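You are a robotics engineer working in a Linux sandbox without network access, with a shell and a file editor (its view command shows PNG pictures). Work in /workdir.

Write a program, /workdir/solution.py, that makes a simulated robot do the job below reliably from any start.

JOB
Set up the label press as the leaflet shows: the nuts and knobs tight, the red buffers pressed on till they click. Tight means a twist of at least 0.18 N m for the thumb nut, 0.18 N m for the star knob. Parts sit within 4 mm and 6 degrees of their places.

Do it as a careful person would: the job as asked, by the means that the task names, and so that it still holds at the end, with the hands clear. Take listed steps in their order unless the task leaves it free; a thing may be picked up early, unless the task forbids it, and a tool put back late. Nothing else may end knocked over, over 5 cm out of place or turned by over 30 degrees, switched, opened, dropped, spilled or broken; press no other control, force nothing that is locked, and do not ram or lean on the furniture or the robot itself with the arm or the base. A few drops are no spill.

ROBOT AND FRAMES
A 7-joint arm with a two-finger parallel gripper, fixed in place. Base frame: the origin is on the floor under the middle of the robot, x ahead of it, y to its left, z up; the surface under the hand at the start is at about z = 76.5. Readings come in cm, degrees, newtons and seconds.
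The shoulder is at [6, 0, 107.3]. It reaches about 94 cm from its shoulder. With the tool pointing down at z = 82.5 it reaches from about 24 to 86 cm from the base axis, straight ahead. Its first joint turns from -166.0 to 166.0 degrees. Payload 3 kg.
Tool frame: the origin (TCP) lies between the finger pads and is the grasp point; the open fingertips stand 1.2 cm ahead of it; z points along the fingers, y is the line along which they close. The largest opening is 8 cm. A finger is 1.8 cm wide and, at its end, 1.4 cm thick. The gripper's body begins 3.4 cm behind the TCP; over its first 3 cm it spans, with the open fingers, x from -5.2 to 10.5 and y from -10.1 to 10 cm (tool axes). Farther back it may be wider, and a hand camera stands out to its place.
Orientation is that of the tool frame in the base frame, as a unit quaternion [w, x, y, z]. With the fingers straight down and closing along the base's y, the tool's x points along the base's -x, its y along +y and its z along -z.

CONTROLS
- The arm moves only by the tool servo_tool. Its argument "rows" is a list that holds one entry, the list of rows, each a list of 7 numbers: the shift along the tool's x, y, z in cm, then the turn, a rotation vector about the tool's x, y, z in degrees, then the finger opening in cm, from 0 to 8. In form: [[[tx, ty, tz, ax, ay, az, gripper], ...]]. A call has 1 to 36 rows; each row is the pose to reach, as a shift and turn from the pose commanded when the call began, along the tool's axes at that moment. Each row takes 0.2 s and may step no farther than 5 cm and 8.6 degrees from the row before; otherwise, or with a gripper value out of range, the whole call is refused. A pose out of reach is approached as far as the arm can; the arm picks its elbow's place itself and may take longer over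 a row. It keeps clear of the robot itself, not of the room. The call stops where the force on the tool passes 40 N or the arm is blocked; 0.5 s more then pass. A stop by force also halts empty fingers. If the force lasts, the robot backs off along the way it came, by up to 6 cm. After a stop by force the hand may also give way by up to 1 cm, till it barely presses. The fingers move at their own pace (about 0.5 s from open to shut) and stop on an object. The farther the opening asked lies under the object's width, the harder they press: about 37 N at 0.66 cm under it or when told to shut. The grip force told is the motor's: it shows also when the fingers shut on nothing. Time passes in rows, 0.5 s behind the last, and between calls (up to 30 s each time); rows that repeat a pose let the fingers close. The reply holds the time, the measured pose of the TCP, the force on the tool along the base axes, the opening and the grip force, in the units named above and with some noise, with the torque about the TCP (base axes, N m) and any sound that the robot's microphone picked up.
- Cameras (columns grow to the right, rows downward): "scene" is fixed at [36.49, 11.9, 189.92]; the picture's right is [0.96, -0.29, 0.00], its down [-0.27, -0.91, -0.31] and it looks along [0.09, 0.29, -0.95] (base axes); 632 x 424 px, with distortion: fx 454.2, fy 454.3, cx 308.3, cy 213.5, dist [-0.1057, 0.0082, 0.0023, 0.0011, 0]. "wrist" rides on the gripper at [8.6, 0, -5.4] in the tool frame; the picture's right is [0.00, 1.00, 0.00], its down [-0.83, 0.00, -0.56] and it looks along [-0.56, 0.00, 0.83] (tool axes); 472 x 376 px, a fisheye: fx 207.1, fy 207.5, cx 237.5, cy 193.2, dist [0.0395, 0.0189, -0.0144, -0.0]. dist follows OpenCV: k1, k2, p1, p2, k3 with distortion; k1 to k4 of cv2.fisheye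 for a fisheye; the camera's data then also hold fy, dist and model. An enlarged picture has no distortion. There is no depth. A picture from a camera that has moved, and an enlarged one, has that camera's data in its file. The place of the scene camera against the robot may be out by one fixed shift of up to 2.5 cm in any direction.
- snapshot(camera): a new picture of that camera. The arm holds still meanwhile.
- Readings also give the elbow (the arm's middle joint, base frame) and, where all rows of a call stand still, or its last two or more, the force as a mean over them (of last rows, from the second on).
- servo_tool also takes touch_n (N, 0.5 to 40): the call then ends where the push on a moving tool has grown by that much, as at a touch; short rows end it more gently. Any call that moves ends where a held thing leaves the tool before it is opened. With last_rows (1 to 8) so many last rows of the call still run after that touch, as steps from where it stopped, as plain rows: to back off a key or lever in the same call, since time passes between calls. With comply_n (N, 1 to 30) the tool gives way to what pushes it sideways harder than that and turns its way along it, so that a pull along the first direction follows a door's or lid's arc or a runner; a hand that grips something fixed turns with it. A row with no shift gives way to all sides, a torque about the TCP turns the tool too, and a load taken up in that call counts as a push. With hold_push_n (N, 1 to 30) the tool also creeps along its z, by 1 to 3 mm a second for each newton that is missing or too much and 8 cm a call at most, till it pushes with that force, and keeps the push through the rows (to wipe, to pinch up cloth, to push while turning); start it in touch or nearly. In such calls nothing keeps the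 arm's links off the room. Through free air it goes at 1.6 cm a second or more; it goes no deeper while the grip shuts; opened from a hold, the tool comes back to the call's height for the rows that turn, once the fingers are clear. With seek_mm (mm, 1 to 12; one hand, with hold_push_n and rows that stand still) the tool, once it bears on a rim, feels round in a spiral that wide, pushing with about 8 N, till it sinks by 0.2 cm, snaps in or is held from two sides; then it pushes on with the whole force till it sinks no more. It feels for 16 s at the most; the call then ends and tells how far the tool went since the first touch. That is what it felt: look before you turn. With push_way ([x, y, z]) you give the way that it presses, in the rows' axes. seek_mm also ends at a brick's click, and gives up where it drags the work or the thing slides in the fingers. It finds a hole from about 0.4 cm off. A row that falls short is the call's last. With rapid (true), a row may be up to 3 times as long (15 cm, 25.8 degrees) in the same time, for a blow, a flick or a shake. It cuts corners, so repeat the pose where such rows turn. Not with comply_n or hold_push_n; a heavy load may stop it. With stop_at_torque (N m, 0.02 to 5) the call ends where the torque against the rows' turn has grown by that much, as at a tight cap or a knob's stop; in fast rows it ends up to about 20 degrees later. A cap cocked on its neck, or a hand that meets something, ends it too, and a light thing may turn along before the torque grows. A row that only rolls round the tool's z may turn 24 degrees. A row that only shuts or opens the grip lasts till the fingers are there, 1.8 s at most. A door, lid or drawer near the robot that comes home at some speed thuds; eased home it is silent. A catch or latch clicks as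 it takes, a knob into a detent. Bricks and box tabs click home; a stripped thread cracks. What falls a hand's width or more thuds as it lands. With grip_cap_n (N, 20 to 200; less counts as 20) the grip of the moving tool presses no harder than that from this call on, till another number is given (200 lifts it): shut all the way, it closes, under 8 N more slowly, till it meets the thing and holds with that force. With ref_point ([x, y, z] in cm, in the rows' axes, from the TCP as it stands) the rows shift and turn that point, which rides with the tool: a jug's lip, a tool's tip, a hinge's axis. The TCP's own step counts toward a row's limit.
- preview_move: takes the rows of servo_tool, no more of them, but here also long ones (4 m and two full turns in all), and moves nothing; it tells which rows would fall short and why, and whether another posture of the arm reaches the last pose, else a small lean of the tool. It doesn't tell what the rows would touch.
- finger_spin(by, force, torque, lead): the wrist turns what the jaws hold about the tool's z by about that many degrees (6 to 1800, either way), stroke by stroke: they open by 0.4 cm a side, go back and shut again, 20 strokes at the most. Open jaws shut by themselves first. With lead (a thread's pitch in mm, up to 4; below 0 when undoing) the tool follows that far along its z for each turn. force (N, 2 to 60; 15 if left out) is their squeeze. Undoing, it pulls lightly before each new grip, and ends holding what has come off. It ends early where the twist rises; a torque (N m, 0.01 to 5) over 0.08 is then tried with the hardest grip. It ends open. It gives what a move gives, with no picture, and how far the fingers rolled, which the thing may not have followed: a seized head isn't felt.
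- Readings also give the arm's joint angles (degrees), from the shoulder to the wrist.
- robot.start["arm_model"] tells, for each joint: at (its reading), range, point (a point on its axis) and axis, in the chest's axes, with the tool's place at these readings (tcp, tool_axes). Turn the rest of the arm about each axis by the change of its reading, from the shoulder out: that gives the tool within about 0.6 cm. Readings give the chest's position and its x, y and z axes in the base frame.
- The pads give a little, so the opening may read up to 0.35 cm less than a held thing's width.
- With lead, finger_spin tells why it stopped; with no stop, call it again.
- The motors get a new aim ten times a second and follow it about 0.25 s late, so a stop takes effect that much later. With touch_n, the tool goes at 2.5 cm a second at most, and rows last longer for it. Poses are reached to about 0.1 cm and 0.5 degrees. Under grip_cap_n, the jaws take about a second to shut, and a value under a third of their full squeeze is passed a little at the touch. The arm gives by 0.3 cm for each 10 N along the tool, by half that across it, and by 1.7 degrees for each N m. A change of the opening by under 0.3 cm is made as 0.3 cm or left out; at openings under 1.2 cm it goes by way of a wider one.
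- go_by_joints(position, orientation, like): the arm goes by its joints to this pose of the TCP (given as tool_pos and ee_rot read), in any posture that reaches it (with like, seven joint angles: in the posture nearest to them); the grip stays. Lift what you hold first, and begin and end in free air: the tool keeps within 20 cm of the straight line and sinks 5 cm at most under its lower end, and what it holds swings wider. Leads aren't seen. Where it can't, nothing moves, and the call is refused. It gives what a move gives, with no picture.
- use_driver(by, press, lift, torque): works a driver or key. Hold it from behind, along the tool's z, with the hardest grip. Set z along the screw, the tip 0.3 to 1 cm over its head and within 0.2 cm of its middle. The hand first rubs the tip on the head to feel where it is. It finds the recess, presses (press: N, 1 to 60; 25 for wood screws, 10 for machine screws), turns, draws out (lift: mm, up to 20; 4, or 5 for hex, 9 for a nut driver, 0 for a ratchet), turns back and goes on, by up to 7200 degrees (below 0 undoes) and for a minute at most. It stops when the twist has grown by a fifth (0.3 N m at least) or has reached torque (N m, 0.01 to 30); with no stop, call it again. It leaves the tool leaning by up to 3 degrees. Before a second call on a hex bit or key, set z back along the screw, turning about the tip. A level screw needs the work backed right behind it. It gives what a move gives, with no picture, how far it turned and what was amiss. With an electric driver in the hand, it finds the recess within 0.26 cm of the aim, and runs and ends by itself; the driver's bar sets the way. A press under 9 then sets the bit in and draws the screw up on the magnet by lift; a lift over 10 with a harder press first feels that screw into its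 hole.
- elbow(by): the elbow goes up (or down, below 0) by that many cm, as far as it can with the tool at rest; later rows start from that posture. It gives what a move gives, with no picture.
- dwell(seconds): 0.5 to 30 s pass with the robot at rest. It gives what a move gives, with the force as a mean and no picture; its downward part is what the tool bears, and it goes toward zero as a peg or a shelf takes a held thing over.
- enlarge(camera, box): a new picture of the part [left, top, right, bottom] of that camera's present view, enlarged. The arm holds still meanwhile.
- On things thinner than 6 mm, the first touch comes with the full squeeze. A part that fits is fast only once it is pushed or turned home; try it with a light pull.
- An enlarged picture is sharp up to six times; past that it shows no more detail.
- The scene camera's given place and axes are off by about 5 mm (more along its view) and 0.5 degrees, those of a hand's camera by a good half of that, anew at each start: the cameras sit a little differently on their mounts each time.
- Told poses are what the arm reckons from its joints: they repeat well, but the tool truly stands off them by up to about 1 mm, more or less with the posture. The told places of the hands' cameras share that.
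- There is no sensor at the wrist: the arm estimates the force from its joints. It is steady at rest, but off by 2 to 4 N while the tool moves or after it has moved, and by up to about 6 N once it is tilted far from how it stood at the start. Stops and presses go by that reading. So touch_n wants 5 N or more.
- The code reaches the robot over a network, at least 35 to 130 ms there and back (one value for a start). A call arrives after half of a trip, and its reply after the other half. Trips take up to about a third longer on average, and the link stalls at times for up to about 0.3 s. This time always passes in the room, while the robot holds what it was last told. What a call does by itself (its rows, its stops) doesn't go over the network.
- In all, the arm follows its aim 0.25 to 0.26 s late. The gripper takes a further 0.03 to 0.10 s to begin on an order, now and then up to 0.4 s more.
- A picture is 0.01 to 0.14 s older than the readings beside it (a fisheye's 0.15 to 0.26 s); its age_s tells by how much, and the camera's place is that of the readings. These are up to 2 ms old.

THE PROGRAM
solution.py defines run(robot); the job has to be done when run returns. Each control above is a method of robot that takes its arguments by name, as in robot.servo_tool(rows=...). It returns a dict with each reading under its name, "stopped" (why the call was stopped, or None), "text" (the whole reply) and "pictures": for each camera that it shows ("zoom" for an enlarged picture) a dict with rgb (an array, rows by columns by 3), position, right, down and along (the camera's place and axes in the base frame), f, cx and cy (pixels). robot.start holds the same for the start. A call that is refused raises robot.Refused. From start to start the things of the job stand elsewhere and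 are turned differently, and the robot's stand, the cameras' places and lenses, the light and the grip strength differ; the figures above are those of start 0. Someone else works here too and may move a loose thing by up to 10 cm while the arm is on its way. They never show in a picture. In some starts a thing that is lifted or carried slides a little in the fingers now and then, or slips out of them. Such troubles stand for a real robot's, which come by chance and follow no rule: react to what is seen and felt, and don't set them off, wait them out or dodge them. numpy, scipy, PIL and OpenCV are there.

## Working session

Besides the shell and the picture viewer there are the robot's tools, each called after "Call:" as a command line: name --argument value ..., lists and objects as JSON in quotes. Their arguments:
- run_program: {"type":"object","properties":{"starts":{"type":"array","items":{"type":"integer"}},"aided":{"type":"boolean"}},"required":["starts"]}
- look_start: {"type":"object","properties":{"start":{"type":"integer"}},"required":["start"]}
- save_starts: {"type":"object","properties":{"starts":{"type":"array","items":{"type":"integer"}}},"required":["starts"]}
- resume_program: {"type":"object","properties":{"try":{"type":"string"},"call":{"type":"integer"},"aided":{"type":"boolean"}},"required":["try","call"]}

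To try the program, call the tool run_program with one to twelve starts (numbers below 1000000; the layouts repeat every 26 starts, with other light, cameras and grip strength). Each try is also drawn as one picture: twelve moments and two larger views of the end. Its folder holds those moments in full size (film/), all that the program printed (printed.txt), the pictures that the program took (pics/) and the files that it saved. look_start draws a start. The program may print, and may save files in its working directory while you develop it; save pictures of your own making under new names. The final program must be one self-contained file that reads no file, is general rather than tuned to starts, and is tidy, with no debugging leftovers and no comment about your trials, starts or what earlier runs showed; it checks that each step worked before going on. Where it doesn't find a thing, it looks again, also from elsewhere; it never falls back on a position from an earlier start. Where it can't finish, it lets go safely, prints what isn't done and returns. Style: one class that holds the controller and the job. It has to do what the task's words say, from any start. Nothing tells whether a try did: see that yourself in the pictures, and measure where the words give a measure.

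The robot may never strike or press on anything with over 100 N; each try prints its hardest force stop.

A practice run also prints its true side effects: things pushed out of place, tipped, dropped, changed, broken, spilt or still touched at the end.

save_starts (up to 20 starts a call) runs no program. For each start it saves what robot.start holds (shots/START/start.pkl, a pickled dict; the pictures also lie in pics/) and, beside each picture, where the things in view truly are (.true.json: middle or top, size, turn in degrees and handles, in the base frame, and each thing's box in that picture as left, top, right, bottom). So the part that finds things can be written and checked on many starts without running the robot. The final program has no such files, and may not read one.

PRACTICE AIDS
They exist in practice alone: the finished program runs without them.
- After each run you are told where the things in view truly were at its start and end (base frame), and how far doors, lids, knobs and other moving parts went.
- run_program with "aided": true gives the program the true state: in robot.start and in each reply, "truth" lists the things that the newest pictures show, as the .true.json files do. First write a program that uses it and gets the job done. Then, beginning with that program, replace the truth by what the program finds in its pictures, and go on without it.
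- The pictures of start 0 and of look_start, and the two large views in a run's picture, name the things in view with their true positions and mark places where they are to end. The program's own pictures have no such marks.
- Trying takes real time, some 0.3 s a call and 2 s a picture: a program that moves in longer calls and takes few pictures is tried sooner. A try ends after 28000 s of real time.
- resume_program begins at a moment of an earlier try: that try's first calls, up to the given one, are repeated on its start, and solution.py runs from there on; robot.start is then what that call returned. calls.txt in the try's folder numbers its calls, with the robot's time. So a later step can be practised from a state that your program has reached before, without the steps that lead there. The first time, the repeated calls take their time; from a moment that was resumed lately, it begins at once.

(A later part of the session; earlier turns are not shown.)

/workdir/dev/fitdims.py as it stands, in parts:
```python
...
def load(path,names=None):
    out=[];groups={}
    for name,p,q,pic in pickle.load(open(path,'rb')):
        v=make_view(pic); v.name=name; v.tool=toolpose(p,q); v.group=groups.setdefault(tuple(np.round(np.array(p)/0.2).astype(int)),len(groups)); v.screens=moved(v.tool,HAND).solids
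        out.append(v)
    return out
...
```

```bash
cd /workdir; grep -h finger_spin runs/013_start1/log.txt | sed 's/joint angles[^|]*|//; s/ee_rot[^|]*|//' | cut -c1-420; echo; grep -h "heard" runs/013_start*/log.txt | sed 's/.*heard/heard/' | cut -c1-60 | sort | uniq -c
```

```text
137 finger_spin {'by': 1080, 'torque': 0.3, 'lead': 1.2} -> time: 335.2 | tool_pos: [48.73, 43.8, 82.14] |  force: [1.6, -0.5, 1.4] | mean force: [1.61, -0.44, 1.25] | torque: [0.0, 0.34, -0.04] | width: 3.93 | grip_force: 0.2 |  fingers rolled: 1080.0 | strokes: 7
138 finger_spin {'by': 1080, 'torque': 0.3, 'lead': 1.2} -> time: 401.7 | tool_pos: [48.72, 43.78, 82.0] |  force: [1.2, 0.2, 2.5] | mean force: [1.11, 0.24, 2.57] | torque: [0.07, 0.26, -0.05] | width: 3.99 | grip_force: 0.1 |  fingers rolled: 800.0 | strokes: 7 | stopped: the twist at the wrist rose to the torque asked for
159 finger_spin {'by': 1080, 'torque': 0.3, 'lead': 1.2} -> time: 509.5 | tool_pos: [36.71, 55.8, 81.75] |  force: [1.1, -0.3, 1.2] | mean force: [0.71, -0.47, 0.92] | torque: [0.06, 0.22, 0.0] | width: 3.76 | grip_force: 0.1 |  fingers rolled: 1080.0 | strokes: 7
160 finger_spin {'by': 1080, 'torque': 0.3, 'lead': 1.2} -> time: 564.7 | tool_pos: [36.66, 55.81, 81.72] |  force: [1.2, -1.0, 0.0] | mean force: [1.28, -1.29, 0.65] | torque: [0.05, 0.14, -0.01] | width: 3.76 | grip_force: 0.0 |  fingers rolled: 548.0 | strokes: 6 | stopped: the twist at the wrist rose to the torque asked for
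170 finger_spin {'by': 90, 'torque': 0.3, 'lead': 1.0} -> time: 589.4 | tool_pos: [36.7, 55.81, 81.74] |  force: [0.1, 0.2, 0.4] | mean force: [-0.07, -0.18, 0.48] | torque: [-0.12, 0.03, -0.01] | width: 3.72 | grip_force: 0.1 |  fingers rolled: 90.0 | strokes: 2
171 finger_spin {'by': 90, 'torque': 0.45, 'lead': 1.0} -> time: 602.3 | tool_pos: [36.73, 55.8, 81.73] |  force: [1.2, 0.5, 1.7] | mean force: [1.44, 0.14, 1.59] | torque: [-0.01, 0.13, -0.03] | width: 3.91 | grip_force: 0.1 |  fingers rolled: 90.0 | strokes: 2
172 finger_spin {'by': 90, 'torque': 0.6, 'lead': 1.0} -> time: 623.5 | tool_pos: [36.67, 55.83, 81.77] |  force: [1.6, -0.9, 0.9] | mean force: [1.56, -0.95, 0.73] | torque: [0.03, 0.17, 0.01] | width: 3.91 | grip_force: 0.0 |  fingers rolled: 90.0 | strokes: 2
173 finger_spin {'by': 90, 'torque': 0.9, 'lead': 1.0} -> time: 637.3 | tool_pos: [36.66, 55.87, 81.83] |  force: [0.6, -0.9, 1.0] | mean force: [0.71, -0.87, 1.17] | torque: [0.1, 0.11, -0.1] | width: 3.78 | grip_force: 0.0 |  fingers rolled: 90.0 | strokes: 2
174 finger_spin {'by': 90, 'torque': 1.5, 'lead': 1.0} -> time: 657.8 | tool_pos: [36.73, 55.78, 81.83] |  force: [0.6, 0.4, 0.8] | mean force: [0.68, 0.3, 0.88] | torque: [-0.08, 0.08, 0.04] | width: 3.93 | grip_force: 0.1 |  fingers rolled: 90.0 | strokes: 2
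334 finger_spin {'by': 1080, 'torque': 0.3, 'lead': 1.2} -> time: 1075.6 | tool_pos: [40.4, 42.33, 82.47] |  force: [-0.7, -0.3, 1.4] | mean force: [-1.16, -0.41, 1.46] | torque: [0.06, -0.01, -0.16] | width: 4.41 | grip_force: 0.0 |  fingers rolled: 950.0 | strokes: 6
335 finger_spin {'by': 1080, 'torque': 0.3, 'lead': 1.2} -> time: 1136.1 | tool_pos: [40.4, 42.46, 82.25] |  force: [0.7, -2.0, 2.2] | mean force: [0.45, -1.66, 2.01] | torque: [0.1, 0.12, -0.07] | width: 4.43 | grip_force: 0.1 |  fingers rolled: 900.0 | strokes: 6
336 finger_spin {'by': 1080, 'torque': 0.3, 'lead': 1.2} -> time: 1158.5 | tool_pos: [40.43, 42.48, 82.27] |  force: [-0.3, -2.1, 1.7] | mean force: [-0.24, -2.12, 1.53] | torque: [0.13, 0.02, -0.12] | width: 4.43 | grip_force: 0.1 |  fingers rolled: 45.0 | strokes: 2 | stopped: the twist at the wrist rose to the torque asked for
361 finger_spin {'by': 1080, 'torque': 0.3, 'lead': 1.2} -> time: 1263.4 | tool_pos: [35.44, 47.38, 82.48] |  force: [-0.4, -0.6, 1.4] | mean force: [-0.3, -0.74, 1.79] | torque: [0.03, 0.15, -0.14] | width: 4.43 | grip_force: 0.1 |  fingers rolled: 950.0 | strokes: 6
362 finger_spin {'by': 1080, 'torque': 0.3, 'lead': 1.2} -> time: 1324.3 | tool_pos: [35.41, 47.49, 82.25] |  force: [-0.4, -1.3, 3.0] | mean force: [-0.44, -1.34, 2.29] | torque: [0.11, 0.07, -0.04] | width: 4.43 | grip_force: 0.0 |  fingers rolled: 900.0 | strokes: 6
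363 finger_spin {'by': 1080, 'torque': 0.3, 'lead': 1.2} -> time: 1344.7 | tool_pos: [35.41, 47.48, 82.23] |  force: [0.1, -1.2, 2.4] | mean force: [-0.02, -1.14, 2.45] | torque: [0.2, 0.1, -0.04] | width: 4.43 | grip_force: 0.0 |  fingers rolled: 22.0 | strokes: 2 | stopped: the twist at the wrist rose to the torque asked for
373 finger_spin {'by': 90, 'torque': 0.3, 'lead': 1.0} -> time: 1364.6 | tool_pos: [35.38, 47.53, 82.24] |  force: [0.8, -0.8, 1.8] | mean force: [0.89, -0.76, 1.72] | torque: [-0.07, 0.16, -0.07] | width: 4.45 | grip_force: 0.1 |  fingers rolled: 90.0 | strokes: 2
374 finger_spin {'by': 90, 'torque': 0.45, 'lead': 1.0} -> time: 1379.1 | tool_pos: [35.45, 47.45, 82.27] |  force: [0.2, -1.5, 2.6] | mean force: [-0.1, -1.47, 2.61] | torque: [0.19, 0.05, -0.08] | width: 4.43 | grip_force: 0.2 |  fingers rolled: 90.0 | strokes: 2
375 finger_spin {'by': 90, 'torque': 0.6, 'lead': 1.0} -> time: 1401.7 | tool_pos: [35.34, 47.47, 82.3] |  force: [-0.7, -0.4, 1.8] | mean force: [-0.74, -0.51, 1.4] | torque: [-0.1, 0.02, -0.02] | width: 4.64 | grip_force: 0.0 |  fingers rolled: 90.0 | strokes: 2
376 finger_spin {'by': 90, 'torque': 0.9, 'lead': 1.0} -> time: 1416.6 | tool_pos: [35.46, 47.45, 82.36] |  force: [-0.2, -0.8, 1.5] | mean force: [-0.2, -0.7, 1.44] | torque: [-0.04, 0.11, 0.0] | width: 4.43 | grip_force: 0.2 |  fingers rolled: 90.0 | strokes: 2
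377 finger_spin {'by': 90, 'torque': 1.5, 'lead': 1.0} -> time: 1437.8 | tool_pos: [35.49, 47.44, 82.37] |  force: [0.0, -1.8, 0.6] | mean force: [0.13, -1.7, 0.46] | torque: [0.14, 0.15, -0.06] | width: 4.66 | grip_force: 0.1 |  fingers rolled: 90.0 | strokes: 2

      4 heard: snap | stopped in row 3: it sank and bears again, or 
      6 heard: snap | stops so far: 1, the hardest at 40 N | stopped
```

```bash
cd /workdir; for s in 5 7 9; do echo == $s; grep -n -B3 -A3 "stopped:" runs/013_start$s/printed.txt | grep -v "it sank and bears" | grep -n -B3 -A2 "40\|force" | cut -c1-220 | head -40; done
```

```text
== 5
15-37-   width 2.1 grip 38.7 F [-0.2, 0.8, -0.8] at [ 0.06 -0.    0.86]
16-38-   in hand 0.78 [ 0.02 -0.04 -0.04 -0.13 -0.41  0.21] | free 0.79 [ 0.12 -0.04 -0.1 ] [-0.1 -0.   0.1] 
17-39-   over: entry 1.60 off [0.03 0.08]
18:40:   stopped: stopped in row 14: the force on the tool passed its limit at 40 N (the readings are from after the stop); the commanded pose is now the measured one 221.3
19-41-   lowered: gap 0.10 off [-0.   -0.12] [-0.1 -0.   0.1] F [0.9, 1.2, 0.2] 
20-42-   placed support 0.95 [ 0.06 -0.07  0.06] [-0.3 -0.   0. ]
21:43-STEP 4 strap t 225.6 call 119 cpu 40
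22---
23-57-   pulled: rise 0.00 F [1.5, 2.2, -2.0]
24:58-   spin: gap 0.11 off [-0.05  0.04] ['stops so far: 1, the hardest at 40 N', 'fingers rolled: 940.0', 'strokes: 6'] 361.0
25:59-   spin: gap 0.00 off [0.11 0.12] ['stops so far: 1, the hardest at 40 N', 'fingers rolled: 650.0', 'strokes: 8'] 427.6
26:60:   spin: gap -0.02 off [0.07 0.01] ['stops so far: 1, the hardest at 40 N', 'fingers rolled: 245.0', 'strokes: 4', 'stopped: the twist at the wrist rose to the torque asked for'] 454.3
27-61-   placed support 0.92 [ 0.09  0.   -0.03] [  0.5  -0.6 114.9]
28-62-STEP 6 nut t 458.3 call 159 cpu 52
29-63-  pick nut support 0.95 [-0.15 -0.07 -0.  ] tilt 0 roll 185 w 2.55 cost 0.1
30---
31-69-   pulled: rise 0.00 F [-1.9, 2.9, -4.3]
32:70-   spin: gap 0.14 off [-0.1  -0.02] ['stops so far: 1, the hardest at 40 N', 'fingers rolled: 940.0', 'strokes: 6'] 555.9
33:71-   spin: gap -0.03 off [-0.09 -0.04] ['stops so far: 1, the hardest at 40 N', 'fingers rolled: 720.0', 'strokes: 7'] 615.7
34:72:   spin: gap 0.01 off [-0.07  0.07] ['stops so far: 1, the hardest at 40 N', 'fingers rolled: 150.0', 'strokes: 5', 'stopped: the twist at the wrist rose to the torque asked for'] 648.5
35-73-   placed support 0.94 [-0.04 -0.03 -0.01] [ 0.5 -0.6 93. ]
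36-74-STEP 7 platen t 652.6 call 183 cpu 56
--
61-126-STEP 13 clamp t 883.0 call 294 cpu 78
62-127-  remeasured support 0.78 [-0.05 -0.01 -0.    0.01  0.   -0.11]
63-128-  pick clamp support 0.95 [-0.02  0.   -0.  ] tilt 0 roll 78 w 2.0 cost 0.7
64:129:   stopped: stopped in row 8: the force on the tool passed its limit at 40 N (the readings are from after the stop); the commanded pose is now the measured one 900.0
65-130-Setback: the fingers met something on their way to the clamp
66-131-STEP 13 clamp t 904.8 call 306 cpu 80
67-132-  remeasured support 0.83 [-0.01 -0.05 -0.01 -0.02 -0.   -0.02]
68---
69-147-   pulled: rise 0.05 F [4.6, -1.4, -3.8]
70:148-   spin: gap 0.29 off [0.09 0.02] ['stops so far: 2, the hardest at 40 N', 'fingers rolled: 940.0', 'strokes: 6'] 1048.0
71:149-   spin: gap 0.07 off [ 0.02 -0.  ] ['stops so far: 2, the hardest at 40 N', 'fingers rolled: 900.0', 'strokes: 6'] 1109.0
72:150:   spin: gap 0.07 off [0.32 0.08] ['stops so far: 2, the hardest at 40 N', 'fingers rolled: 56.0', 'strokes: 2', 'stopped: the twist at the wrist rose to the torque asked for'] 1132.6
73-151-   placed support 0.88 [ 0.16 -0.07  0.03] [ 3.000e-01 -1.000e-01 -1.337e+02]
74-152-STEP 15 knob t 1136.8 call 355 cpu 85
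75-153-  remeasured support 0.80 [ 0.06 -0.   -0.01 -0.03 -0.    0.32]
76---
77-160-   pulled: rise 0.00 F [2.7, -1.8, -2.9]
== 7
8-50-   rolled: gap 0.45 off [ 0.09 -0.1 ] F [-2.0, -1.2, 6.0]
9-51-   pulled: rise 0.01 F [1.9, 1.4, -5.8]
10-52-   spin: gap 0.31 off [ 0.07 -0.13] ['fingers rolled: 1080.0', 'strokes: 7'] 341.7
11:53:   spin: gap -0.01 off [ 0.05 -0.11] ['fingers rolled: 721.0', 'strokes: 7', 'stopped: the twist at the wrist rose to the torque asked for'] 406.2
12-54-   placed support 0.92 [ 0.04 -0.05 -0.03] [  0.4  -0.4 102.5]
13-55-STEP 6 nut t 410.4 call 148 cpu 42
--
16-61-   rolled: gap 0.49 off [ 0.01 -0.06] F [-2.3, -4.5, 6.3]
17-62-   pulled: rise 0.00 F [0.2, -2.2, -3.1]
18-63-   spin: gap 0.13 off [-0.03  0.01] ['fingers rolled: 950.0', 'strokes: 6'] 508.1
19:64:   spin: gap -0.03 off [-0.06 -0.14] ['stops so far: 1, the hardest at 40 N', 'stopped: the force on the tool passed its limit at 40 N (the readings are from after the stop); the commanded pose is now the measured 
20:65:   spin: gap -0.03 off [0.1  0.07] ['stops so far: 1, the hardest at 40 N', 'fingers rolled: 582.0', 'strokes: 6', 'stopped: the twist at the wrist rose to the torque asked for'] 589.3
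21-66-   PROBE servo [(264.4, 0.25), (262.8, 0.36), (261.4, 0.3), (259.9, 0.44), (258.2, 0.36), (256.9, 0.39), (255.2, 0.24), (253.9, 0.21)]
22:67-   PROBE 0.3 ['stops so far: 1, the hardest at 40 N', 'fingers rolled: 90.0', 'strokes: 2'] []
23:68-   PROBE 0.45 ['stops so far: 1, the hardest at 40 N', 'fingers rolled: 90.0', 'strokes: 2'] []
24---
25-83-   in hand 0.85 [-0.13 -0.01 -0.02  0.08 -0.16 -0.  ] | free 0.86 [-0.08 -0.01 -0.06] [ 0.3 -0.3  0. ] 
--
51-118-STEP 11 peg t 847.6 call 267 cpu 70
52---
53-149-   pulled: rise 0.05 F [-0.5, 1.7, -3.2]
54:150-   spin: gap 0.26 off [-0.13  0.02] ['stops so far: 1, the hardest at 40 N', 'fingers rolled: 950.0', 'strokes: 6'] 1076.0
55:151-   spin: gap 0.02 off [-0.15  0.02] ['stops so far: 1, the hardest at 40 N', 'fingers rolled: 900.0', 'strokes: 6'] 1135.6
56:152:   spin: gap 0.06 off [-0.23  0.15] ['stops so far: 1, the hardest at 40 N', 'fingers rolled: 46.0', 'strokes: 2', 'stopped: the twist at the wrist rose to the torque asked for'] 1158.5
57-153-   placed support 0.19 [-0.24  0.17 -0.01] [-0.000e+00 -1.000e-01 -1.374e+02]
58-154-STEP 15 knob t 1162.9 call 355 cpu 83
59-155-  remeasured support 0.65 [-0.06 -0.01 -0.   -0.05  0.    0.05]
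60---
61-162-   pulled: rise 0.17 F [-1.8, 1.0, -6.4]
62:163-   spin: gap 0.26 off [-0.1   0.07] ['stops so far: 1, the hardest at 40 N', 'fingers rolled: 950.0', 'strokes: 6'] 1263.8
63:164-   spin: gap 0.03 off [-0.07  0.11] ['stops so far: 1, the hardest at 40 N', 'fingers rolled: 900.0', 'strokes: 6'] 1324.9
64:165:   spin: gap 0.05 off [-0.01  0.02] ['stops so far: 1, the hardest at 40 N', 'fingers rolled: 22.0', 'strokes: 2', 'stopped: the twist at the wrist rose to the torque asked for'] 1345.7
65-166-   PROBE servo [(228.8, 0.2), (227.4, 0.28), (225.8, 0.33), (224.5, 0.53), (222.7, 0.48), (221.5, 0.41), (220.0, 0.46), (218.5, 0.43)]
66:167:   PROBE 0.3 ['stops so far: 1, the hardest at 40 N', 'fingers rolled: 2.0', 'strokes: 2', 'stopped: the twist at the wrist rose to the torque asked for'] []
67:168-   PROBE 0.45 ['stops so far: 1, the hardest at 40 N', 'fingers rolled: 90.0', 'strokes: 2'] []
68:169-   PROBE 0.6 ['stops so far: 1, the hardest at 40 N', 'fingers rolled: 90.0', 'strokes: 2'] []
69:170-   PROBE 0.9 ['stops so far: 1, the hardest at 40 N', 'fingers rolled: 90.0', 'strokes: 2'] []
70:171:   PROBE 1.5 ['stops so far: 1, the hardest at 40 N', 'fingers rolled: 60.0', 'strokes: 3', 'stopped: it turns too hard, or the strokes slip, at about 0.48 N m'] []
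71-172-   placed support 0.22 [ 0.4  -0.12  0.01] [-0.2  0.1 81.4]
72-173-STEP 16 pot t 1455.0 call 396 cpu 86
== 9
1-38-   in hand 0.88 [-0.05  0.03 -0.04  0.02 -0.65 -0.01] | free 0.88 [ 0.08  0.03 -0.13] [ 0.1 -0.   0. ] 
2-39-   over: entry 1.60 off [0.03 0.02]
3:40-   lowered: gap 1.61 off [ 0.01 -0.01] [ 0.  -0.3  0.5] F [-0.2, -1.1, 1.0] 
4-42-   seek: gap 0.02 off [-0.02  0.03] F [0.3, -1.3, -0.7] []
5:43:   stopped: stopped in row 1: the force on the tool passed its limit at 40 N (the readings are from after the stop); the commanded pose is now the measured one 248.8
6-44-   placed support 0.99 [-0.03 -0.03  0.05] [ 0.4 -0.1  0.4]
7-45-STEP 5 nut t 252.1 call 127 cpu 35
--
9---
10-51-   rolled: gap 0.41 off [ 0.06 -0.09] F [1.3, -2.8, 4.8]
11-52-   pulled: rise 0.00 F [4.2, -1.0, -4.0]
12:53-   spin: gap 0.14 off [ 0.06 -0.14] ['stops so far: 1, the hardest at 40 N', 'fingers rolled: 1080.0', 'strokes: 7'] 372.5
13:54:   spin: gap -0.03 off [0.03 0.06] ['stops so far: 1, the hardest at 40 N', 'fingers rolled: 804.0', 'strokes: 7', 'stopped: the twist at the wrist rose to the torque asked for'] 436.9
14-55-   placed support 0.92 [ 0.07  0.09 -0.03] [  -0.3   -0.8 -121.9]
15-56-STEP 6 nut t 441.2 call 151 cpu 41
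--
17---
18-62-   rolled: gap 0.49 off [-0.1  -0.01] F [2.7, -2.7, 5.7]
19-63-   pulled: rise 0.00 F [4.6, 0.5, -2.9]
20:64-   spin: gap 0.23 off [-0.14  0.03] ['stops so far: 1, the hardest at 40 N', 'fingers rolled: 1080.0', 'strokes: 7'] 545.1
21:65:   spin: gap 0.13 off [-0.   -0.05] ['stops so far: 1, the hardest at 40 N', 'fingers rolled: 803.0', 'strokes: 8', 'stopped: the twist at the wrist rose to the torque asked for'] 616.8
22-66-   PROBE servo [(-69.8, 0.18), (-71.7, 0.29), (-72.8, 0.09), (-74.5, 0.27), (-75.9, 0.22), (-77.4, 0.33), (-79.1, 0.21), (-80.6, 0.26)]
23:67-   PROBE 0.3 ['stops so far: 1, the hardest at 40 N', 'fingers rolled: 90.0', 'strokes: 2'] []
24:68-   PROBE 0.45 ['stops so far: 1, the hardest at 40 N', 'fingers rolled: 90.0', 'strokes: 2'] []
25---
26-83-   in hand 0.62 [-0.01 -0.08  0.01  0.03 -0.03  0.  ] | free 0.83 [-0.33  0.06  0.16] [ 0.2 -1.8  0. ] SLID
```

```bash
cd /workdir; ls runs/013_start7 | grep -v "^f[0-9]\|^state" ; ls runs/013_start7/film; head -c 1500 runs/013_start7/calls.txt; ls runs/013_start7/pics | head -5
```

```text
calls.txt
film
film.png
log.txt
pics
printed.txt
solution.py
00_0s.png
01_24s.png
02_77s.png
03_108s.png
04_141s.png
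05_208s.png
06_259s.png
07_589s.png
08_740s.png
09_920s.png
10_1415s.png
11_1521s.png
1 0.1 s snapshot
2 2.2 s servo_tool
3 2.4 s snapshot
4 4.9 s servo_tool
5 5.0 s snapshot
6 5.3 s enlarge
7 8.9 s servo_tool
8 9.0 s snapshot
9 9.1 s enlarge
10 10.8 s servo_tool
11 10.9 s snapshot
12 11.0 s enlarge
13 14.4 s servo_tool
14 14.5 s snapshot
15 14.6 s enlarge
16 18.6 s servo_tool
17 18.6 s snapshot
18 18.7 s enlarge
19 22.0 s servo_tool
20 24.4 s servo_tool
21 24.4 s snapshot
22 28.1 s servo_tool
23 28.2 s enlarge
24 36.5 s servo_tool
25 36.6 s enlarge
26 42.0 s servo_tool
27 42.1 s enlarge
28 46.7 s servo_tool
29 46.8 s enlarge
30 50.2 s servo_tool
31 50.3 s enlarge
32 55.0 s servo_tool
33 55.1 s enlarge
34 63.6 s servo_tool
35 63.7 s enlarge
36 67.3 s servo_tool
37 67.3 s enlarge
38 70.2 s servo_tool
39 71.6 s servo_tool
40 73.0 s servo_tool
41 76.8 s servo_tool
42 76.9 s enlarge
43 78.2 s servo_tool
44 79.4 s servo_tool
45 80.4 s servo_tool
46 86.6 s servo_tool
47 88.0 s servo_tool
48 89.8 s servo_tool
49 91.0 s servo_tool
50 91.0 s enlarge
51 93.9 s servo_tool
52 94.0 s enlarge
53 99.2 s servo_tool
54 99.3 s enlarge
55 101.3 s servo_tool
56 102.7 s servo_tool
57 104.1 s servo_tool
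58 107.5 s servo_tool
59 107.6 s enlarge
60 109.1 s servo_tool
61 110.1 s servo_tool
62 111.1 s servo_tool
63 117.0 s servo_tool
64 118.4 s servo_tool
65 119.8 s servo_tool
66 121.0 s servo_tool
67 121.1 s enlarge
68 124.9 s servo_tool
69 125.0 s enlarge
70 129.6 s servo_tool
71 129.7 s enlarge
72 132.8 s servo_tool
73 134.1 s servo_tool
74 135.5 s servo_tool
75 139.1 s servo_tool
7000_scene.json
000_scene.png
000_wrist.json
000_wrist.png
001_wrist.json
```

```bash
cd /workdir; for s in 5 7 9; do echo == $s; grep -n -B2 -A1 "passed its limit" runs/013_start$s/log.txt | sed 's/joint angles[^|]*|//; s/ee_rot[^|]*|//' | cut -c1-430; done
```

```text
== 5
113-113 servo_tool {'rows': 2} -> time: 217.2 | tool_pos: [61.59, 35.43, 82.83] |  force: [0.1, -0.4, 0.4] | torque: [0.07, -0.12, -0.12] | width: 2.1 | grip_force: 38.8 |  joints allow a turn about the tool's z of: [160.0, -220.0]
114-114 servo_tool {'rows': 2} -> time: 218.2 | tool_pos: [61.47, 35.32, 82.56] |  force: [0.3, 0.1, 0.4] | torque: [-0.03, -0.12, -0.04] | width: 2.1 | grip_force: 39.0 |  joints allow a turn about the tool's z of: [160.0, -220.0]
115:115 servo_tool {'rows': 14, 'touch_n': 7} -> time: 221.3 | tool_pos: [61.64, 35.44, 80.82] |  force: [0.9, 1.2, 0.2] | torque: [-0.1, -0.06, -0.09] | width: 2.1 | grip_force: 39.3 |  joints allow a turn about the tool's z of: [160.0, -220.0] | stops so far: 1, the hardest at 40 N | stopped in row 14: the force on the tool passed its limit at 40 N (the readings are from after the stop); the commanded pose is now the measure
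116-116 servo_tool {'rows': 3} -> time: 222.7 | tool_pos: [61.64, 35.43, 80.83] |  force: [0.8, 0.8, -0.3] | mean force: [0.86, 0.95, -0.2] | torque: [-0.1, -0.05, -0.08] | width: 3.2 | grip_force: 0.1 |  joints allow a turn about the tool's z of: [160.0, -220.0] | stops so far: 1, the hardest at 40 N
--
301-301 servo_tool {'rows': 11} -> time: 897.9 | tool_pos: [9.99, 54.24, 78.39] |  force: [0.4, 0.1, -0.3] | torque: [-0.17, 0.0, 0.09] | width: 3.4 | grip_force: 0.1 |  joints allow a turn about the tool's z of: [220.0, -170.0] | stops so far: 1, the hardest at 40 N
302-302 enlarge {'camera': 'wrist', 'box': [150, 127, 321, 298]} -> 2.42 times; it has an f, cx and cy of its own
303:303 servo_tool {'rows': 8, 'touch_n': 10} -> time: 900.0 | tool_pos: [9.97, 54.19, 75.75] |  force: [0.6, 0.3, -0.4] | mean force: [0.49, -1.14, 8.91] | torque: [-0.12, -0.03, 0.01] | width: 3.4 | grip_force: 0.0 |  joints allow a turn about the tool's z of: [220.0, -170.0] | stops so far: 2, the hardest at 40 N | stopped in row 8: the force on the tool passed its limit at 40 N (the readings are from after the stop); the c
304-304 servo_tool {'rows': 9} -> time: 902.4 | tool_pos: [9.98, 54.15, 86.34] |  force: [0.4, 0.9, -1.5] | torque: [-0.12, 0.0, 0.02] | width: 3.4 | grip_force: 0.1 |  joints allow a turn about the tool's z of: [200.0, -170.0] | stops so far: 2, the hardest at 40 N
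== 7
165-165 servo_tool {'rows': 2} -> time: 449.1 | tool_pos: [36.69, 48.72, 82.25] |  force: [-0.8, -3.7, 1.5] | torque: [0.08, -0.19, 0.18] | width: 2.35 | grip_force: 23.0 |  joints allow a turn about the tool's z of: [70.0, -330.0]
166-166 finger_spin {'by': 1080, 'torque': 0.3, 'lead': 1.2} -> time: 508.1 | tool_pos: [36.69, 48.76, 81.9] |  force: [-3.2, -0.4, 0.0] | mean force: [-3.05, -0.13, 0.09] | torque: [0.01, -0.24, 0.07] | width: 3.76 | grip_force: 0.0 |  fingers rolled: 950.0 | strokes: 6
167:167 finger_spin {'by': 1080, 'torque': 0.3, 'lead': 1.2} -> time: 534.5 | tool_pos: [36.8, 48.65, 81.74] |  force: [-3.4, -0.9, 2.4] | mean force: [-3.18, -0.75, 2.81] | torque: [0.04, -0.23, 0.06] | width: 3.76 | grip_force: 0.1 |  stops so far: 1, the hardest at 40 N | stopped: the force on the tool passed its limit at 40 N (the readings are from after the stop); the commanded pose is now the measured one | fingers rolle
168-168 finger_spin {'by': 1080, 'torque': 0.3, 'lead': 1.2} -> time: 589.3 | tool_pos: [36.72, 48.71, 81.73] |  force: [-3.1, -0.1, -0.4] | mean force: [-3.09, -0.23, -0.35] | torque: [0.04, -0.18, 0.11] | width: 3.72 | grip_force: 0.0 |  stops so far: 1, the hardest at 40 N | fingers rolled: 582.0 | strokes: 6 | stopped: the twist at the wrist rose to the torque asked for
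== 9
122-122 servo_tool {'rows': 13, 'touch_n': 7} -> time: 245.1 | tool_pos: [35.35, 54.49, 82.38] |  force: [-0.2, -1.1, 1.0] | torque: [0.04, -0.09, 0.03] | width: 2.13 | grip_force: 22.9 |  joints allow a turn about the tool's z of: [320.0, -80.0] | stopped in row 5: the force on the tool changed by as much as was asked; the commanded pose now lies on the row's line, as far along as the tool got
123-123 servo_tool {'rows': 3, 'hold_push_n': 10, 'seek_mm': 3, 'push_way': [-0.013091124217780347, 0.005336381933049394, 0.9999000677540629]} -> time: 247.9 | tool_pos: [35.34, 54.46, 80.79] |  force: [0.3, -1.3, -0.7] | mean force: [-0.86, -1.36, 4.3] | torque: [0.22, -0.03, 0.0] | width: 2.13 | grip_force: 23.0 |  joints allow a turn about the tool's z of: [320.0, -80.0] | the tool went since the first touch: [0.01, -0.05, 
124:124 servo_tool {'rows': 3} -> time: 248.8 | tool_pos: [35.31, 54.47, 80.8] |  force: [0.6, 0.0, 0.5] | mean force: [-0.46, -1.97, 2.62] | torque: [0.01, 0.05, -0.05] | width: 2.93 | grip_force: 0.1 |  joints allow a turn about the tool's z of: [320.0, -80.0] | stops so far: 1, the hardest at 40 N | stopped in row 1: the force on the tool passed its limit at 40 N (the readings are from after the stop); the commanded pose is
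125-125 servo_tool {'rows': 5} -> time: 250.5 | tool_pos: [35.31, 54.43, 83.87] |  force: [0.5, -0.8, -0.7] | torque: [0.23, -0.04, -0.23] | width: 3.23 | grip_force: 0.1 |  joints allow a turn about the tool's z of: [320.0, -80.0] | stops so far: 1, the hardest at 40 N
```

```bash
cd /workdir; sed -n 161,170p runs/013_start1/log.txt | sed 's/joint angles[^|]*|//; s/joints allow.*//' | cut -c1-230; python3 -c "
import json
t=json.load(open('shots/1/pics/000_scene.true.json'))
print([x for x in t['things'] if 'nut' in x['name'] or 'knob' in x['name']]); print({k:v for k,v in t.items() if k!='things'})"
```

```text
161 servo_tool {'rows': 3} -> time: 566.1 | tool_pos: [36.68, 55.8, 81.77] | ee_rot: [0.006, -0.039, 0.999, -0.007] | force: [2.0, -0.7, 2.0] | mean force: [1.5, -1.02, 1.73] | torque: [0.15, 0.07, -0.04] | width: 2.35 | grip_forc
162 servo_tool {'rows': 3} -> time: 567.3 | tool_pos: [36.68, 55.8, 81.77] | ee_rot: [0.006, -0.03, 1.0, -0.006] | force: [1.5, -1.8, 3.7] | mean force: [1.52, -1.78, 3.77] | torque: [0.15, 0.05, -0.08] | width: 2.35 | grip_force:
163 servo_tool {'rows': 3} -> time: 568.5 | tool_pos: [36.68, 55.81, 81.77] | ee_rot: [0.006, -0.016, 1.0, -0.006] | force: [0.8, -3.1, 3.8] | mean force: [0.74, -2.98, 3.88] | torque: [0.17, 0.07, -0.05] | width: 2.35 | grip_forc
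164 servo_tool {'rows': 3} -> time: 569.8 | tool_pos: [36.68, 55.81, 81.77] | ee_rot: [0.006, -0.002, 1.0, -0.006] | force: [0.1, -1.9, 4.4] | mean force: [0.14, -1.96, 4.38] | torque: [0.23, 0.14, -0.02] | width: 2.35 | grip_forc
165 servo_tool {'rows': 3} -> time: 571.0 | tool_pos: [36.68, 55.81, 81.77] | ee_rot: [0.006, 0.01, 1.0, -0.006] | force: [0.4, -0.6, 4.3] | mean force: [0.37, -0.82, 4.2] | torque: [-0.08, 0.23, -0.04] | width: 2.35 | grip_force:
166 servo_tool {'rows': 3} -> time: 572.2 | tool_pos: [36.68, 55.81, 81.77] | ee_rot: [0.006, 0.023, 1.0, -0.006] | force: [0.0, 0.5, 4.0] | mean force: [-0.06, 0.51, 3.86] | torque: [-0.16, 0.11, 0.01] | width: 2.35 | grip_force:
167 servo_tool {'rows': 3} -> time: 573.4 | tool_pos: [36.68, 55.81, 81.77] | ee_rot: [0.006, 0.039, 0.999, -0.006] | force: [1.0, 0.0, 4.7] | mean force: [1.01, -0.05, 4.72] | torque: [0.03, 0.11, -0.14] | width: 2.35 | grip_forc
168 servo_tool {'rows': 3} -> time: 574.6 | tool_pos: [36.68, 55.81, 81.77] | ee_rot: [0.006, 0.051, 0.999, -0.006] | force: [1.5, -1.2, 5.1] | mean force: [1.59, -0.97, 5.12] | torque: [0.05, 0.17, -0.07] | width: 2.35 | grip_for
169 servo_tool {'rows': 3} -> time: 575.9 | tool_pos: [36.68, 55.81, 81.77] | ee_rot: [0.006, 0.062, 0.998, -0.006] | force: [1.5, -0.8, 4.4] | mean force: [1.62, -0.91, 4.27] | torque: [0.12, 0.18, -0.23] | width: 2.35 | grip_for
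170 finger_spin {'by': 90, 'torque': 0.3, 'lead': 1.0} -> time: 589.4 | tool_pos: [36.7, 55.81, 81.74] | ee_rot: [0.005, 0.321, 0.947, -0.004] | force: [0.1, 0.2, 0.4] | mean force: [-0.07, -0.18, 0.48] | torque: [-0.12, 0.03, -0.
[{'name': 'thumb nut', 'centre': [31.5, 21.2, 75.2], 'size': [2.6, 2.6, 1.5], 'yaw': 147.0, 'tilt': 0, 'foot_top_z': [74.5, 76.0], 'box': [401, 225, 412, 235]}, {'name': 'thumb nut', 'centre': [64.3, 0.4, 75.2], 'size': [2.6, 2.6, 1.5], 'yaw': -111.0, 'tilt': 0, 'foot_top_z': [74.5, 76.0], 'box': [434, 155, 443, 162]}]
{'time_s': 0.0}
```

```bash
cd /workdir; for s in 5 12; do echo == $s; grep -n "STEP 1[67]" -A14 runs/013_start$s/printed.txt | cut -c1-250 | head -42; done
```

```text
== 5
165:STEP 16 pot t 1328.4 call 382 cpu 87
166-  shifting pot
167-  pick pot support 0.83 [ 0.01  0.01 -0.  ] tilt 35 roll 170 w 4.2 cost 4.4
168-   width 4.05 grip 38.8 F [-1.2, 0.1, 0.1] at [-0.03  0.   -0.03]
169-   in hand 0.71 [-0.07 -0.02  0.04  0.09 -0.83  0.24] | free 0.96 [-0.66  0.01 -0.22] [ -0.1 -10.8  -0.1] SLID
170-   miss [ 3.8 -0.  -3.6] [-0. -8.  0.] [-142.6, -42.4, 163.9, 109.8, 53.2, -8.0, -205.9] nts allow a turn about the tool's z of: [340.0, -120.0]
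171-chest position: [0.01, 0.02, 107.29]
172-chest axes: [[1.0, 0.0, -0.0001], [0.0, 1.0, 0.0], [0.0001, 0.0, 1.0]]
173-stops so far: 2, the hardest at 40 N
174-Setback: the arm did not get where it was sent
175-   miss [ 3.1 -7.7 -4.6] [-1. -7. -0.] [-143.7, -42.4, 164.6, 109.9, 52.6, -9.1, -206.2] es)
176-joints allow a turn about the tool's z of: [340.0, -120.0]
177-chest position: [0.01, 0.02, 107.29]
178-chest axes: [[1.0, 0.0, 0.0], [0.0, 1.0, 0.0], [0.0, 0.0, 1.0]]
179-stops so far: 2, the hardest at 40 N
--
183:STEP 16 pot t 1362.7 call 399 cpu 92
184-  pick pot support 0.80 [0.12 0.09 0.  ] tilt 0 roll 19 w 4.2 cost 0.0
185-   width 4.03 grip 39.3 F [0.6, 0.9, -0.2] at [ 0.02  0.   -0.  ]
186-   in hand 0.76 [-0.13  0.04  0.03 -0.52 -0.45  0.  ] | free 0.74 [-0.25  0.03  0.08] [-0.5 -1.2  0. ] 
187-   over: entry 0.91 off [ 0.07 -0.05]
188-   lowered: gap 0.00 off [-0.02 -0.  ] [0.2 0.3 0.1] F [0.5, 0.9, 2.1] 
189-   placed support 0.88 [-0.13 -0.07 -0.01] [-0.2  0.3  0.1]
190:STEP 17 squeegee t 1394.2 call 416 cpu 96
191-  pick squeegee support 0.93 [-0.05 -0.04  1.39] tilt 0 roll 108 w 1.8 cost 1.9
192-   width 1.75 grip 38.8 F [1.3, 0.4, 0.5] at [0.01 0.   0.5 ]
193-   in hand 0.94 [-0.05  0.01 -0.   -0.1   0.17  0.16] | free 0.93 [ 0.02  0.01 -0.17] [ 0.1 -0.4  0.1] 
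194-   over: entry 1.60 off [-0.03  0.03]
195-   lowered: gap 1.47 off [ 0.09 -0.04] [-0.1  0.2  0.2] F [1.1, 1.2, 0.3] 
196-   stopped: stopped in row 3: it sank and bears again, or is held from two sides; the commanded pose is now the measured one 1420.0
197-   seek: gap -0.02 off [0.26 0.07] F [1.9, -0.2, 0.7] []
198-   placed support 0.89 [0.27 0.04 0.01] [-0.2 -0.8 -0.3]
199-The label press is set up.
== 12
165:STEP 16 pot t 1348.3 call 371 cpu 85
166-  shifting pot
167-   miss [ 3.1 -0.3 -4.5] [-2. -5.  1.] [-146.4, -67.4, 163.5, 57.7, 39.7, 18.7, -209.0] er); short by 1.3 cm and 6.0 degrees)
168-joints allow a turn about the tool's z of: [330.0, 0.0]
169-chest position: [0.01, -0.0, 107.3]
170-chest axes: [[1.0, -0.0001, 0.0], [0.0001, 1.0, 0.0], [0.0, 0.0, 1.0]]
171-Setback: the arm did not get where it was sent
172:STEP 16 pot t 1362.3 call 377 cpu 87
173-  shifting pot
174-   miss [ 1.3 -0.1 -3.9] [-1. -9.  0.] [-146.9, -67.7, 163.4, 57.8, 37.5, 22.6, -208.3] er); short by 0.9 cm and 3.0 degrees)
175-joints allow a turn about the tool's z of: [330.0, 0.0]
176-chest position: [0.01, -0.0, 107.3]
177-chest axes: [[1.0, -0.0001, 0.0], [0.0001, 1.0, 0.0], [0.0, 0.0, 1.0]]
178-Setback: the arm did not get where it was sent
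179:STEP 16 pot t 1372.1 call 383 cpu 89
180-  shifting pot
181-   miss [ 1.3 -0.2 -4. ] [ -1. -10.   0.] [-146.9, -67.4, 163.4, 58.0, 37.0, 23.3, -208.1] er); short by 1.1 cm and 3.0 degrees)
182-joints allow a turn about the tool's z of: [330.0, 0.0]
183-chest position: [0.01, -0.0, 107.3]
184-chest axes: [[1.0, -0.0001, 0.0], [0.0001, 1.0, 0.0], [0.0, 0.0, 1.0]]
185-Setback: the arm did not get where it was sent
186:STEP 16 pot t 1381.8 call 389 cpu 91
187-  shifting pot
188-   miss [ 1.3 -0.1 -4. ] [ -1. -10.   0.] [-146.9, -67.4, 163.1, 58.0, 37.2, 23.6, -208.4] er); short by 1.1 cm and 3.0 degrees)
189-joints allow a turn about the tool's z of: [330.0, 0.0]
190-chest position: [0.01, -0.0, 107.3]
191-chest axes: [[1.0, -0.0001, 0.0], [0.0001, 1.0, 0.0], [0.0, 0.0, 1.0]]
192-Setback: the arm did not get where it was sent
193:STEP 16 pot t 1391.6 call 395 cpu 93
194-  shifting pot
195-   miss [ 1.2 -0.  -4. ] [ -1. -10.   0.] [-147.2, -67.2, 163.8, 58.3, 37.2, 23.0, -208.8]  shoulder); short by 1.1 cm and 3.0 degrees)
196-joints allow a turn about the tool's z of: [330.0, 0.0]
197-chest position: [0.01, -0.0, 107.3]
198-chest axes: [[1.0, 0.0, 0.0], [0.0, 1.0, 0.0], [0.0, 0.0, 1.0]]
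199-Setback: the arm did not get where it was sent
200:STEP 16 pot t 1401.4 call 401 cpu 95
201-  shifting pot
202-   miss [ 1.3 -0.  -4. ] [ -1. -10.   0.] [-147.1, -67.3, 163.6, 58.1, 37.0, 23.3, -208.5] er); short by 1.1 cm and 3.0 degrees)
203-joints allow a turn about the tool's z of: [330.0, 0.0]
204-chest position: [0.01, -0.0, 107.3]
205-chest axes: [[1.0, -0.0001, 0.0], [0.0001, 1.0, 0.0], [0.0, 0.0, 1.0]]
206-Setback: the arm did not get where it was sent
```

```bash
cd /workdir; python3 - <<'E'
import re
for s in (12,5,1,7,9,0):
    print('== start',s)
    prev=None
    out=[]
    for l in open(f'runs/013_start{s}/log.txt'):
        m=re.search(r'joint angles: \[([^\]]*)\]',l)
        if not m: continue
        q=[float(x) for x in m.group(1).split(',')]
        p=re.search(r'tool_pos: \[([^\]]*)\]',l).group(1)
        if prev is None or abs(q[2]-prev[2])>18: out.append((l.split()[0],l.split()[1][:6],[round(x) for x in q],p)); prev=q
    for o in out[:14]: print(*o)
E
python3 - <<'E'
import pickle
d=pickle.load(open('/workdir/shots/0/start.pkl','rb'))
print(d['arm_model'])
E
```

```text
== start 12
2 servo_ [42, 16, -6, 96, 10, 80, 34] 52.2, 38.32, 107.19
19 servo_ [73, 14, -29, 131, 12, 37, -188] 43.94, 37.05, 89.76
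29 servo_ [64, -10, -52, 143, -15, 29, -171] 55.22, 10.97, 99.2
58 servo_ [63, 15, -31, 153, 28, 16, -58] 42.25, 18.32, 80.47
75 servo_ [89, 31, -12, 118, 11, 32, -68] 19.34, 57.44, 81.17
126 servo_ [59, 26, -47, 124, 31, 50, 4] 57.06, 12.73, 86.95
129 servo_ [23, 28, -22, 121, 14, 32, -125] 64.39, -0.54, 83.67
135 servo_ [34, 38, 4, 100, -3, 42, -171] 59.16, 40.15, 83.5
141 servo_ [69, 48, -37, 97, 37, 48, 70] 59.24, 40.32, 82.16
145 finger [50, 41, -15, 99, 15, 41, 114] 59.25, 40.34, 81.74
146 finger [21, 42, 18, 99, -18, 42, -38] 59.25, 40.3, 81.77
158 servo_ [14, 48, 44, 98, -41, 51, -149] 47.18, 52.29, 84.35
164 servo_ [56, 39, -4, 100, 4, 42, 89] 47.27, 52.26, 82.92
169 finger [30, 42, 24, 100, -23, 42, -35] 47.21, 52.27, 82.33
== start 5
2 servo_ [34, 17, -2, 94, 8, 81, 30] 55.51, 34.44, 107.15
19 servo_ [62, 13, -23, 131, 9, 38, -186] 47.4, 33.24, 89.92
25 servo_ [80, 7, -3, 112, -11, 50, -136] 22.22, 60.02, 107.19
27 servo_ [66, -24, -28, 152, -18, 37, -167] 40.59, 27.48, 103.09
29 servo_ [65, -2, -59, 137, 4, 31, -201] 59.27, 6.35, 99.17
31 servo_ [35, 32, -38, 98, 29, 46, -203] 76.89, 3.66, 98.94
57 servo_ [16, 76, -18, 47, 30, 30, -196] 92.57, 11.29, 80.34
93 servo_ [81, 48, -47, 103, 46, 49, 58] 55.52, 41.11, 82.68
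120 servo_ [21, 61, -25, 52, 10, 65, -115] 86.44, 7.7, 91.82
122 servo_ [22, 82, -45, 46, 40, 48, 27] 89.97, 1.61, 78.38
127 servo_ [76, 36, -26, 117, 45, 15, -29] 49.66, 47.41, 83.73
144 servo_ [34, 39, -1, 98, 1, 43, -178] 62.93, 36.6, 83.77
150 servo_ [66, 50, -40, 95, 40, 50, 64] 62.77, 36.86, 82.16
153 finger [51, 44, -21, 96, 20, 45, 116] 62.86, 36.73, 81.87
== start 1
2 servo_ [30, 5, 16, 111, 9, 74, 43] 41.58, 40.76, 107.21
16 servo_ [6, 10, 47, 140, -14, 34, -171] 34.01, 39.88, 89.26
24 servo_ [34, -34, 25, 159, 21, 40, -194] 27.75, 33.02, 103.16
28 servo_ [5, 6, 4, 128, 7, 33, -202] 63.58, 8.96, 99.1
32 servo_ [36, 7, 22, 120, -14, 43, -138] 39.59, 50.02, 103.2
34 servo_ [27, -13, 3, 163, -1, 16, -174] 41.36, 20.35, 92.89
59 servo_ [29, 29, 32, 121, -38, 29, -135] 34.1, 53.3, 85.74
70 servo_ [41, 1, 56, 120, -16, 51, -118] 1.18, 57.33, 107.03
72 servo_ [60, 42, 30, 104, -30, 42, -28] 8.11, 64.27, 81.18
89 servo_ [19, 44, -12, 100, 13, 37, 73] 71.27, 8.96, 78.35
111 servo_ [38, 34, 24, 111, -22, 39, -59] 35.37, 54.45, 83.61
134 servo_ [62, 33, -16, 113, 14, 36, 83] 48.7, 43.79, 82.33
138 finger [42, 32, 4, 113, -5, 35, 7] 48.72, 43.78, 82.0
156 servo_ [92, 41, -33, 106, 32, 42, 72] 36.64, 55.83, 82.11
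== start 7
2 servo_ [52, -3, -11, 120, 9, 73, 37] 41.7, 34.47, 107.19
22 servo_ [77, 2, 12, 120, -12, 48, -134] 9.11, 58.98, 107.09
26 servo_ [45, -32, -41, 161, -32, 34, -170] 44.92, 6.53, 99.19
30 servo_ [42, 14, -22, 115, 8, 38, -186] 66.2, 22.27, 101.08
34 servo_ [45, -8, -53, 154, -10, 18, -185] 51.52, -4.01, 92.82
38 servo_ [33, 37, -32, 127, 45, 27, -186] 58.37, -3.28, 76.07
86 servo_ [72, -18, -67, 154, -52, 36, -86] 47.65, 5.03, 91.81
91 servo_ [70, 21, -85, 125, 34, 68, 30] 55.76, -6.42, 99.21
93 servo_ [47, 31, -67, 122, 44, 65, 19] 57.09, -11.95, 91.76
110 servo_ [20, 67, -43, 44, 48, 91, 36] 81.69, 7.43, 91.7
112 servo_ [27, 55, -22, 82, 24, 48, -156] 76.7, 12.46, 78.47
127 servo_ [75, 2, -50, 151, -27, 26, -85] 46.02, 17.78, 88.35
129 servo_ [39, 22, -19, 142, 23, 18, -181] 51.0, 12.77, 78.99
140 servo_ [91, 40, -50, 121, 47, 41, 56] 48.74, 36.67, 82.2
== start 9
2 servo_ [60, 5, -14, 110, 12, 74, 42] 41.41, 41.57, 107.2
16 servo_ [45, 7, 10, 140, -2, 34, -179] 33.81, 40.18, 89.81
26 servo_ [37, -23, -21, 159, -12, 30, -179] 45.16, 13.17, 99.05
52 servo_ [49, 8, -42, 138, -12, 29, -116] 58.14, 5.48, 92.7
59 servo_ [78, 32, -16, 112, 14, 38, -83] 35.17, 54.39, 84.05
107 servo_ [51, 16, -39, 138, 20, 31, -55] 54.66, 9.28, 86.44
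112 servo_ [23, 23, -16, 141, 21, 18, -149] 52.73, 2.71, 78.36
117 servo_ [56, 31, 5, 112, -5, 37, -160] 35.38, 54.46, 83.59
128 servo_ [62, 2, -40, 150, 12, 38, 23] 43.43, 15.42, 87.15
132 servo_ [24, 18, -12, 149, 16, 14, -182] 48.41, 6.9, 78.9
143 servo_ [86, 42, -42, 111, 40, 43, 66] 48.69, 43.79, 82.16
146 finger [56, 33, -10, 113, 9, 35, 87] 48.71, 43.76, 81.89
147 finger [32, 33, 14, 113, -14, 35, -34] 48.7, 43.73, 81.73
159 servo_ [25, 42, 39, 106, -37, 45, -141] 36.67, 55.88, 83.57
== start 0
2 servo_ [50, 15, -4, 98, 11, 78, 42] 45.07, 45.36, 107.17
19 servo_ [82, 15, -27, 130, 11, 38, -188] 36.89, 43.79, 89.57
29 servo_ [64, -19, -45, 151, -24, 31, -167] 48.63, 16.79, 99.15
48 servo_ [46, 48, -26, 101, 32, 38, -168] 66.56, 23.24, 76.79
97 servo_ [56, 24, -48, 124, 12, 32, -133] 64.81, 6.98, 91.62
104 servo_ [72, 39, -28, 105, 26, 43, -105] 50.8, 45.92, 83.59
{'at': [57.62, -6.7, 0.3, 120.61, 0.04, 66.09, 57.8], 'range': [[-164.0, 164.0], [-99.0, 99.0], [-164.0, 164.0], [6.0, 174.0], [-164.0, 164.0], [-33.0, 179.0], [-209.0, 119.0]], 'point': [[6.0, 0.0, 0.0], [6.0, 0.0, 0.0], [4.02, -3.11, 31.38], [8.38, 3.83, 32.35], [28.8, 36.4, 24.33], [28.8, 36.4, 24.33], [33.48, 43.86, 13.63]], 'axis': [[0.0, 0.0, 1.0], [-0.8445, 0.5356, 0.0], [-0.0625, -0.0986, 0.9932], [-0.8473, 0.5312, -0.0006], [0.4858, 0.7744, -0.4053], [-0.8471, 0.5314, 0.0], [0.0, 0.0001, -1.0]], 'slides': [False, False, False, False, False, False, False], 'tcp': [33.48, 43.86, 3.63], 'tool_axes': [[-1.0, -0.0017, 0.0], [-0.0017, 1.0, 0.0001], [0.0, 0.0001, -1.0]]}
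```

```bash
cd /workdir; python3 - <<'E'
import re
for s in (12,5,1,7,9,0):
    print('== start',s)
    L=[]
    for l in open(f'runs/013_start{s}/log.txt'):
        m=re.search(r'joint angles: \[([^\]]*)\]',l)
        if not m: continue
        q=[float(x) for x in m.group(1).split(',')]
        p=re.search(r'tool_pos: \[([^\]]*)\]',l).group(1)
        L.append((l.split()[0],l.split()[1][:6],[round(x) for x in q],p))
    k=next((i for i,x in enumerate(L) if abs(x[2][2])>100),None)
    print('max j3',max(abs(x[2][2]) for x in L))
    if k:
        for o in L[k-4:k+3]: print(*o)
E
```

```text
== start 12
max j3 164
284 servo_ [-6, 16, 45, 146, -26, 26, -72] 37.61, 30.91, 83.22
285 servo_ [-5, 16, 45, 146, -26, 26, -72] 37.61, 30.91, 83.22
287 servo_ [19, 30, 39, 108, -39, 58, -56] 44.91, 48.03, 92.23
289 servo_ [-23, 20, 64, 136, -40, 26, -152] 44.9, 38.0, 92.22
291 servo_ [-56, 25, 139, 158, -43, 38, -106] 10.11, 39.77, 96.59
293 servo_ [-62, -26, 148, 142, 41, 21, -96] 15.24, 44.86, 78.34
295 servo_ [-60, -32, 147, 139, 52, 21, -104] 15.16, 44.9, 75.79
== start 5
max j3 165
305 servo_ [48, 16, 51, 116, -28, 63, -50] 3.15, 56.16, 99.15
307 servo_ [17, 18, 31, 123, -35, 40, -91] 46.86, 41.68, 92.18
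309 servo_ [-11, 13, 48, 137, -21, 21, -170] 48.5, 34.6, 92.2
311 servo_ [14, -22, 82, 143, 20, 33, -144] 4.86, 49.25, 96.55
313 servo_ [-53, -30, 141, 127, 35, 35, 71] 9.92, 54.02, 82.72
314 servo_ [-57, -36, 146, 125, 41, 30, 74] 9.9, 54.23, 78.33
316 servo_ [-56, -41, 145, 123, 48, 30, 69] 10.04, 54.19, 75.76
== start 1
max j3 56
== start 7
max j3 85
== start 9
max j3 70
== start 0
max j3 53
```

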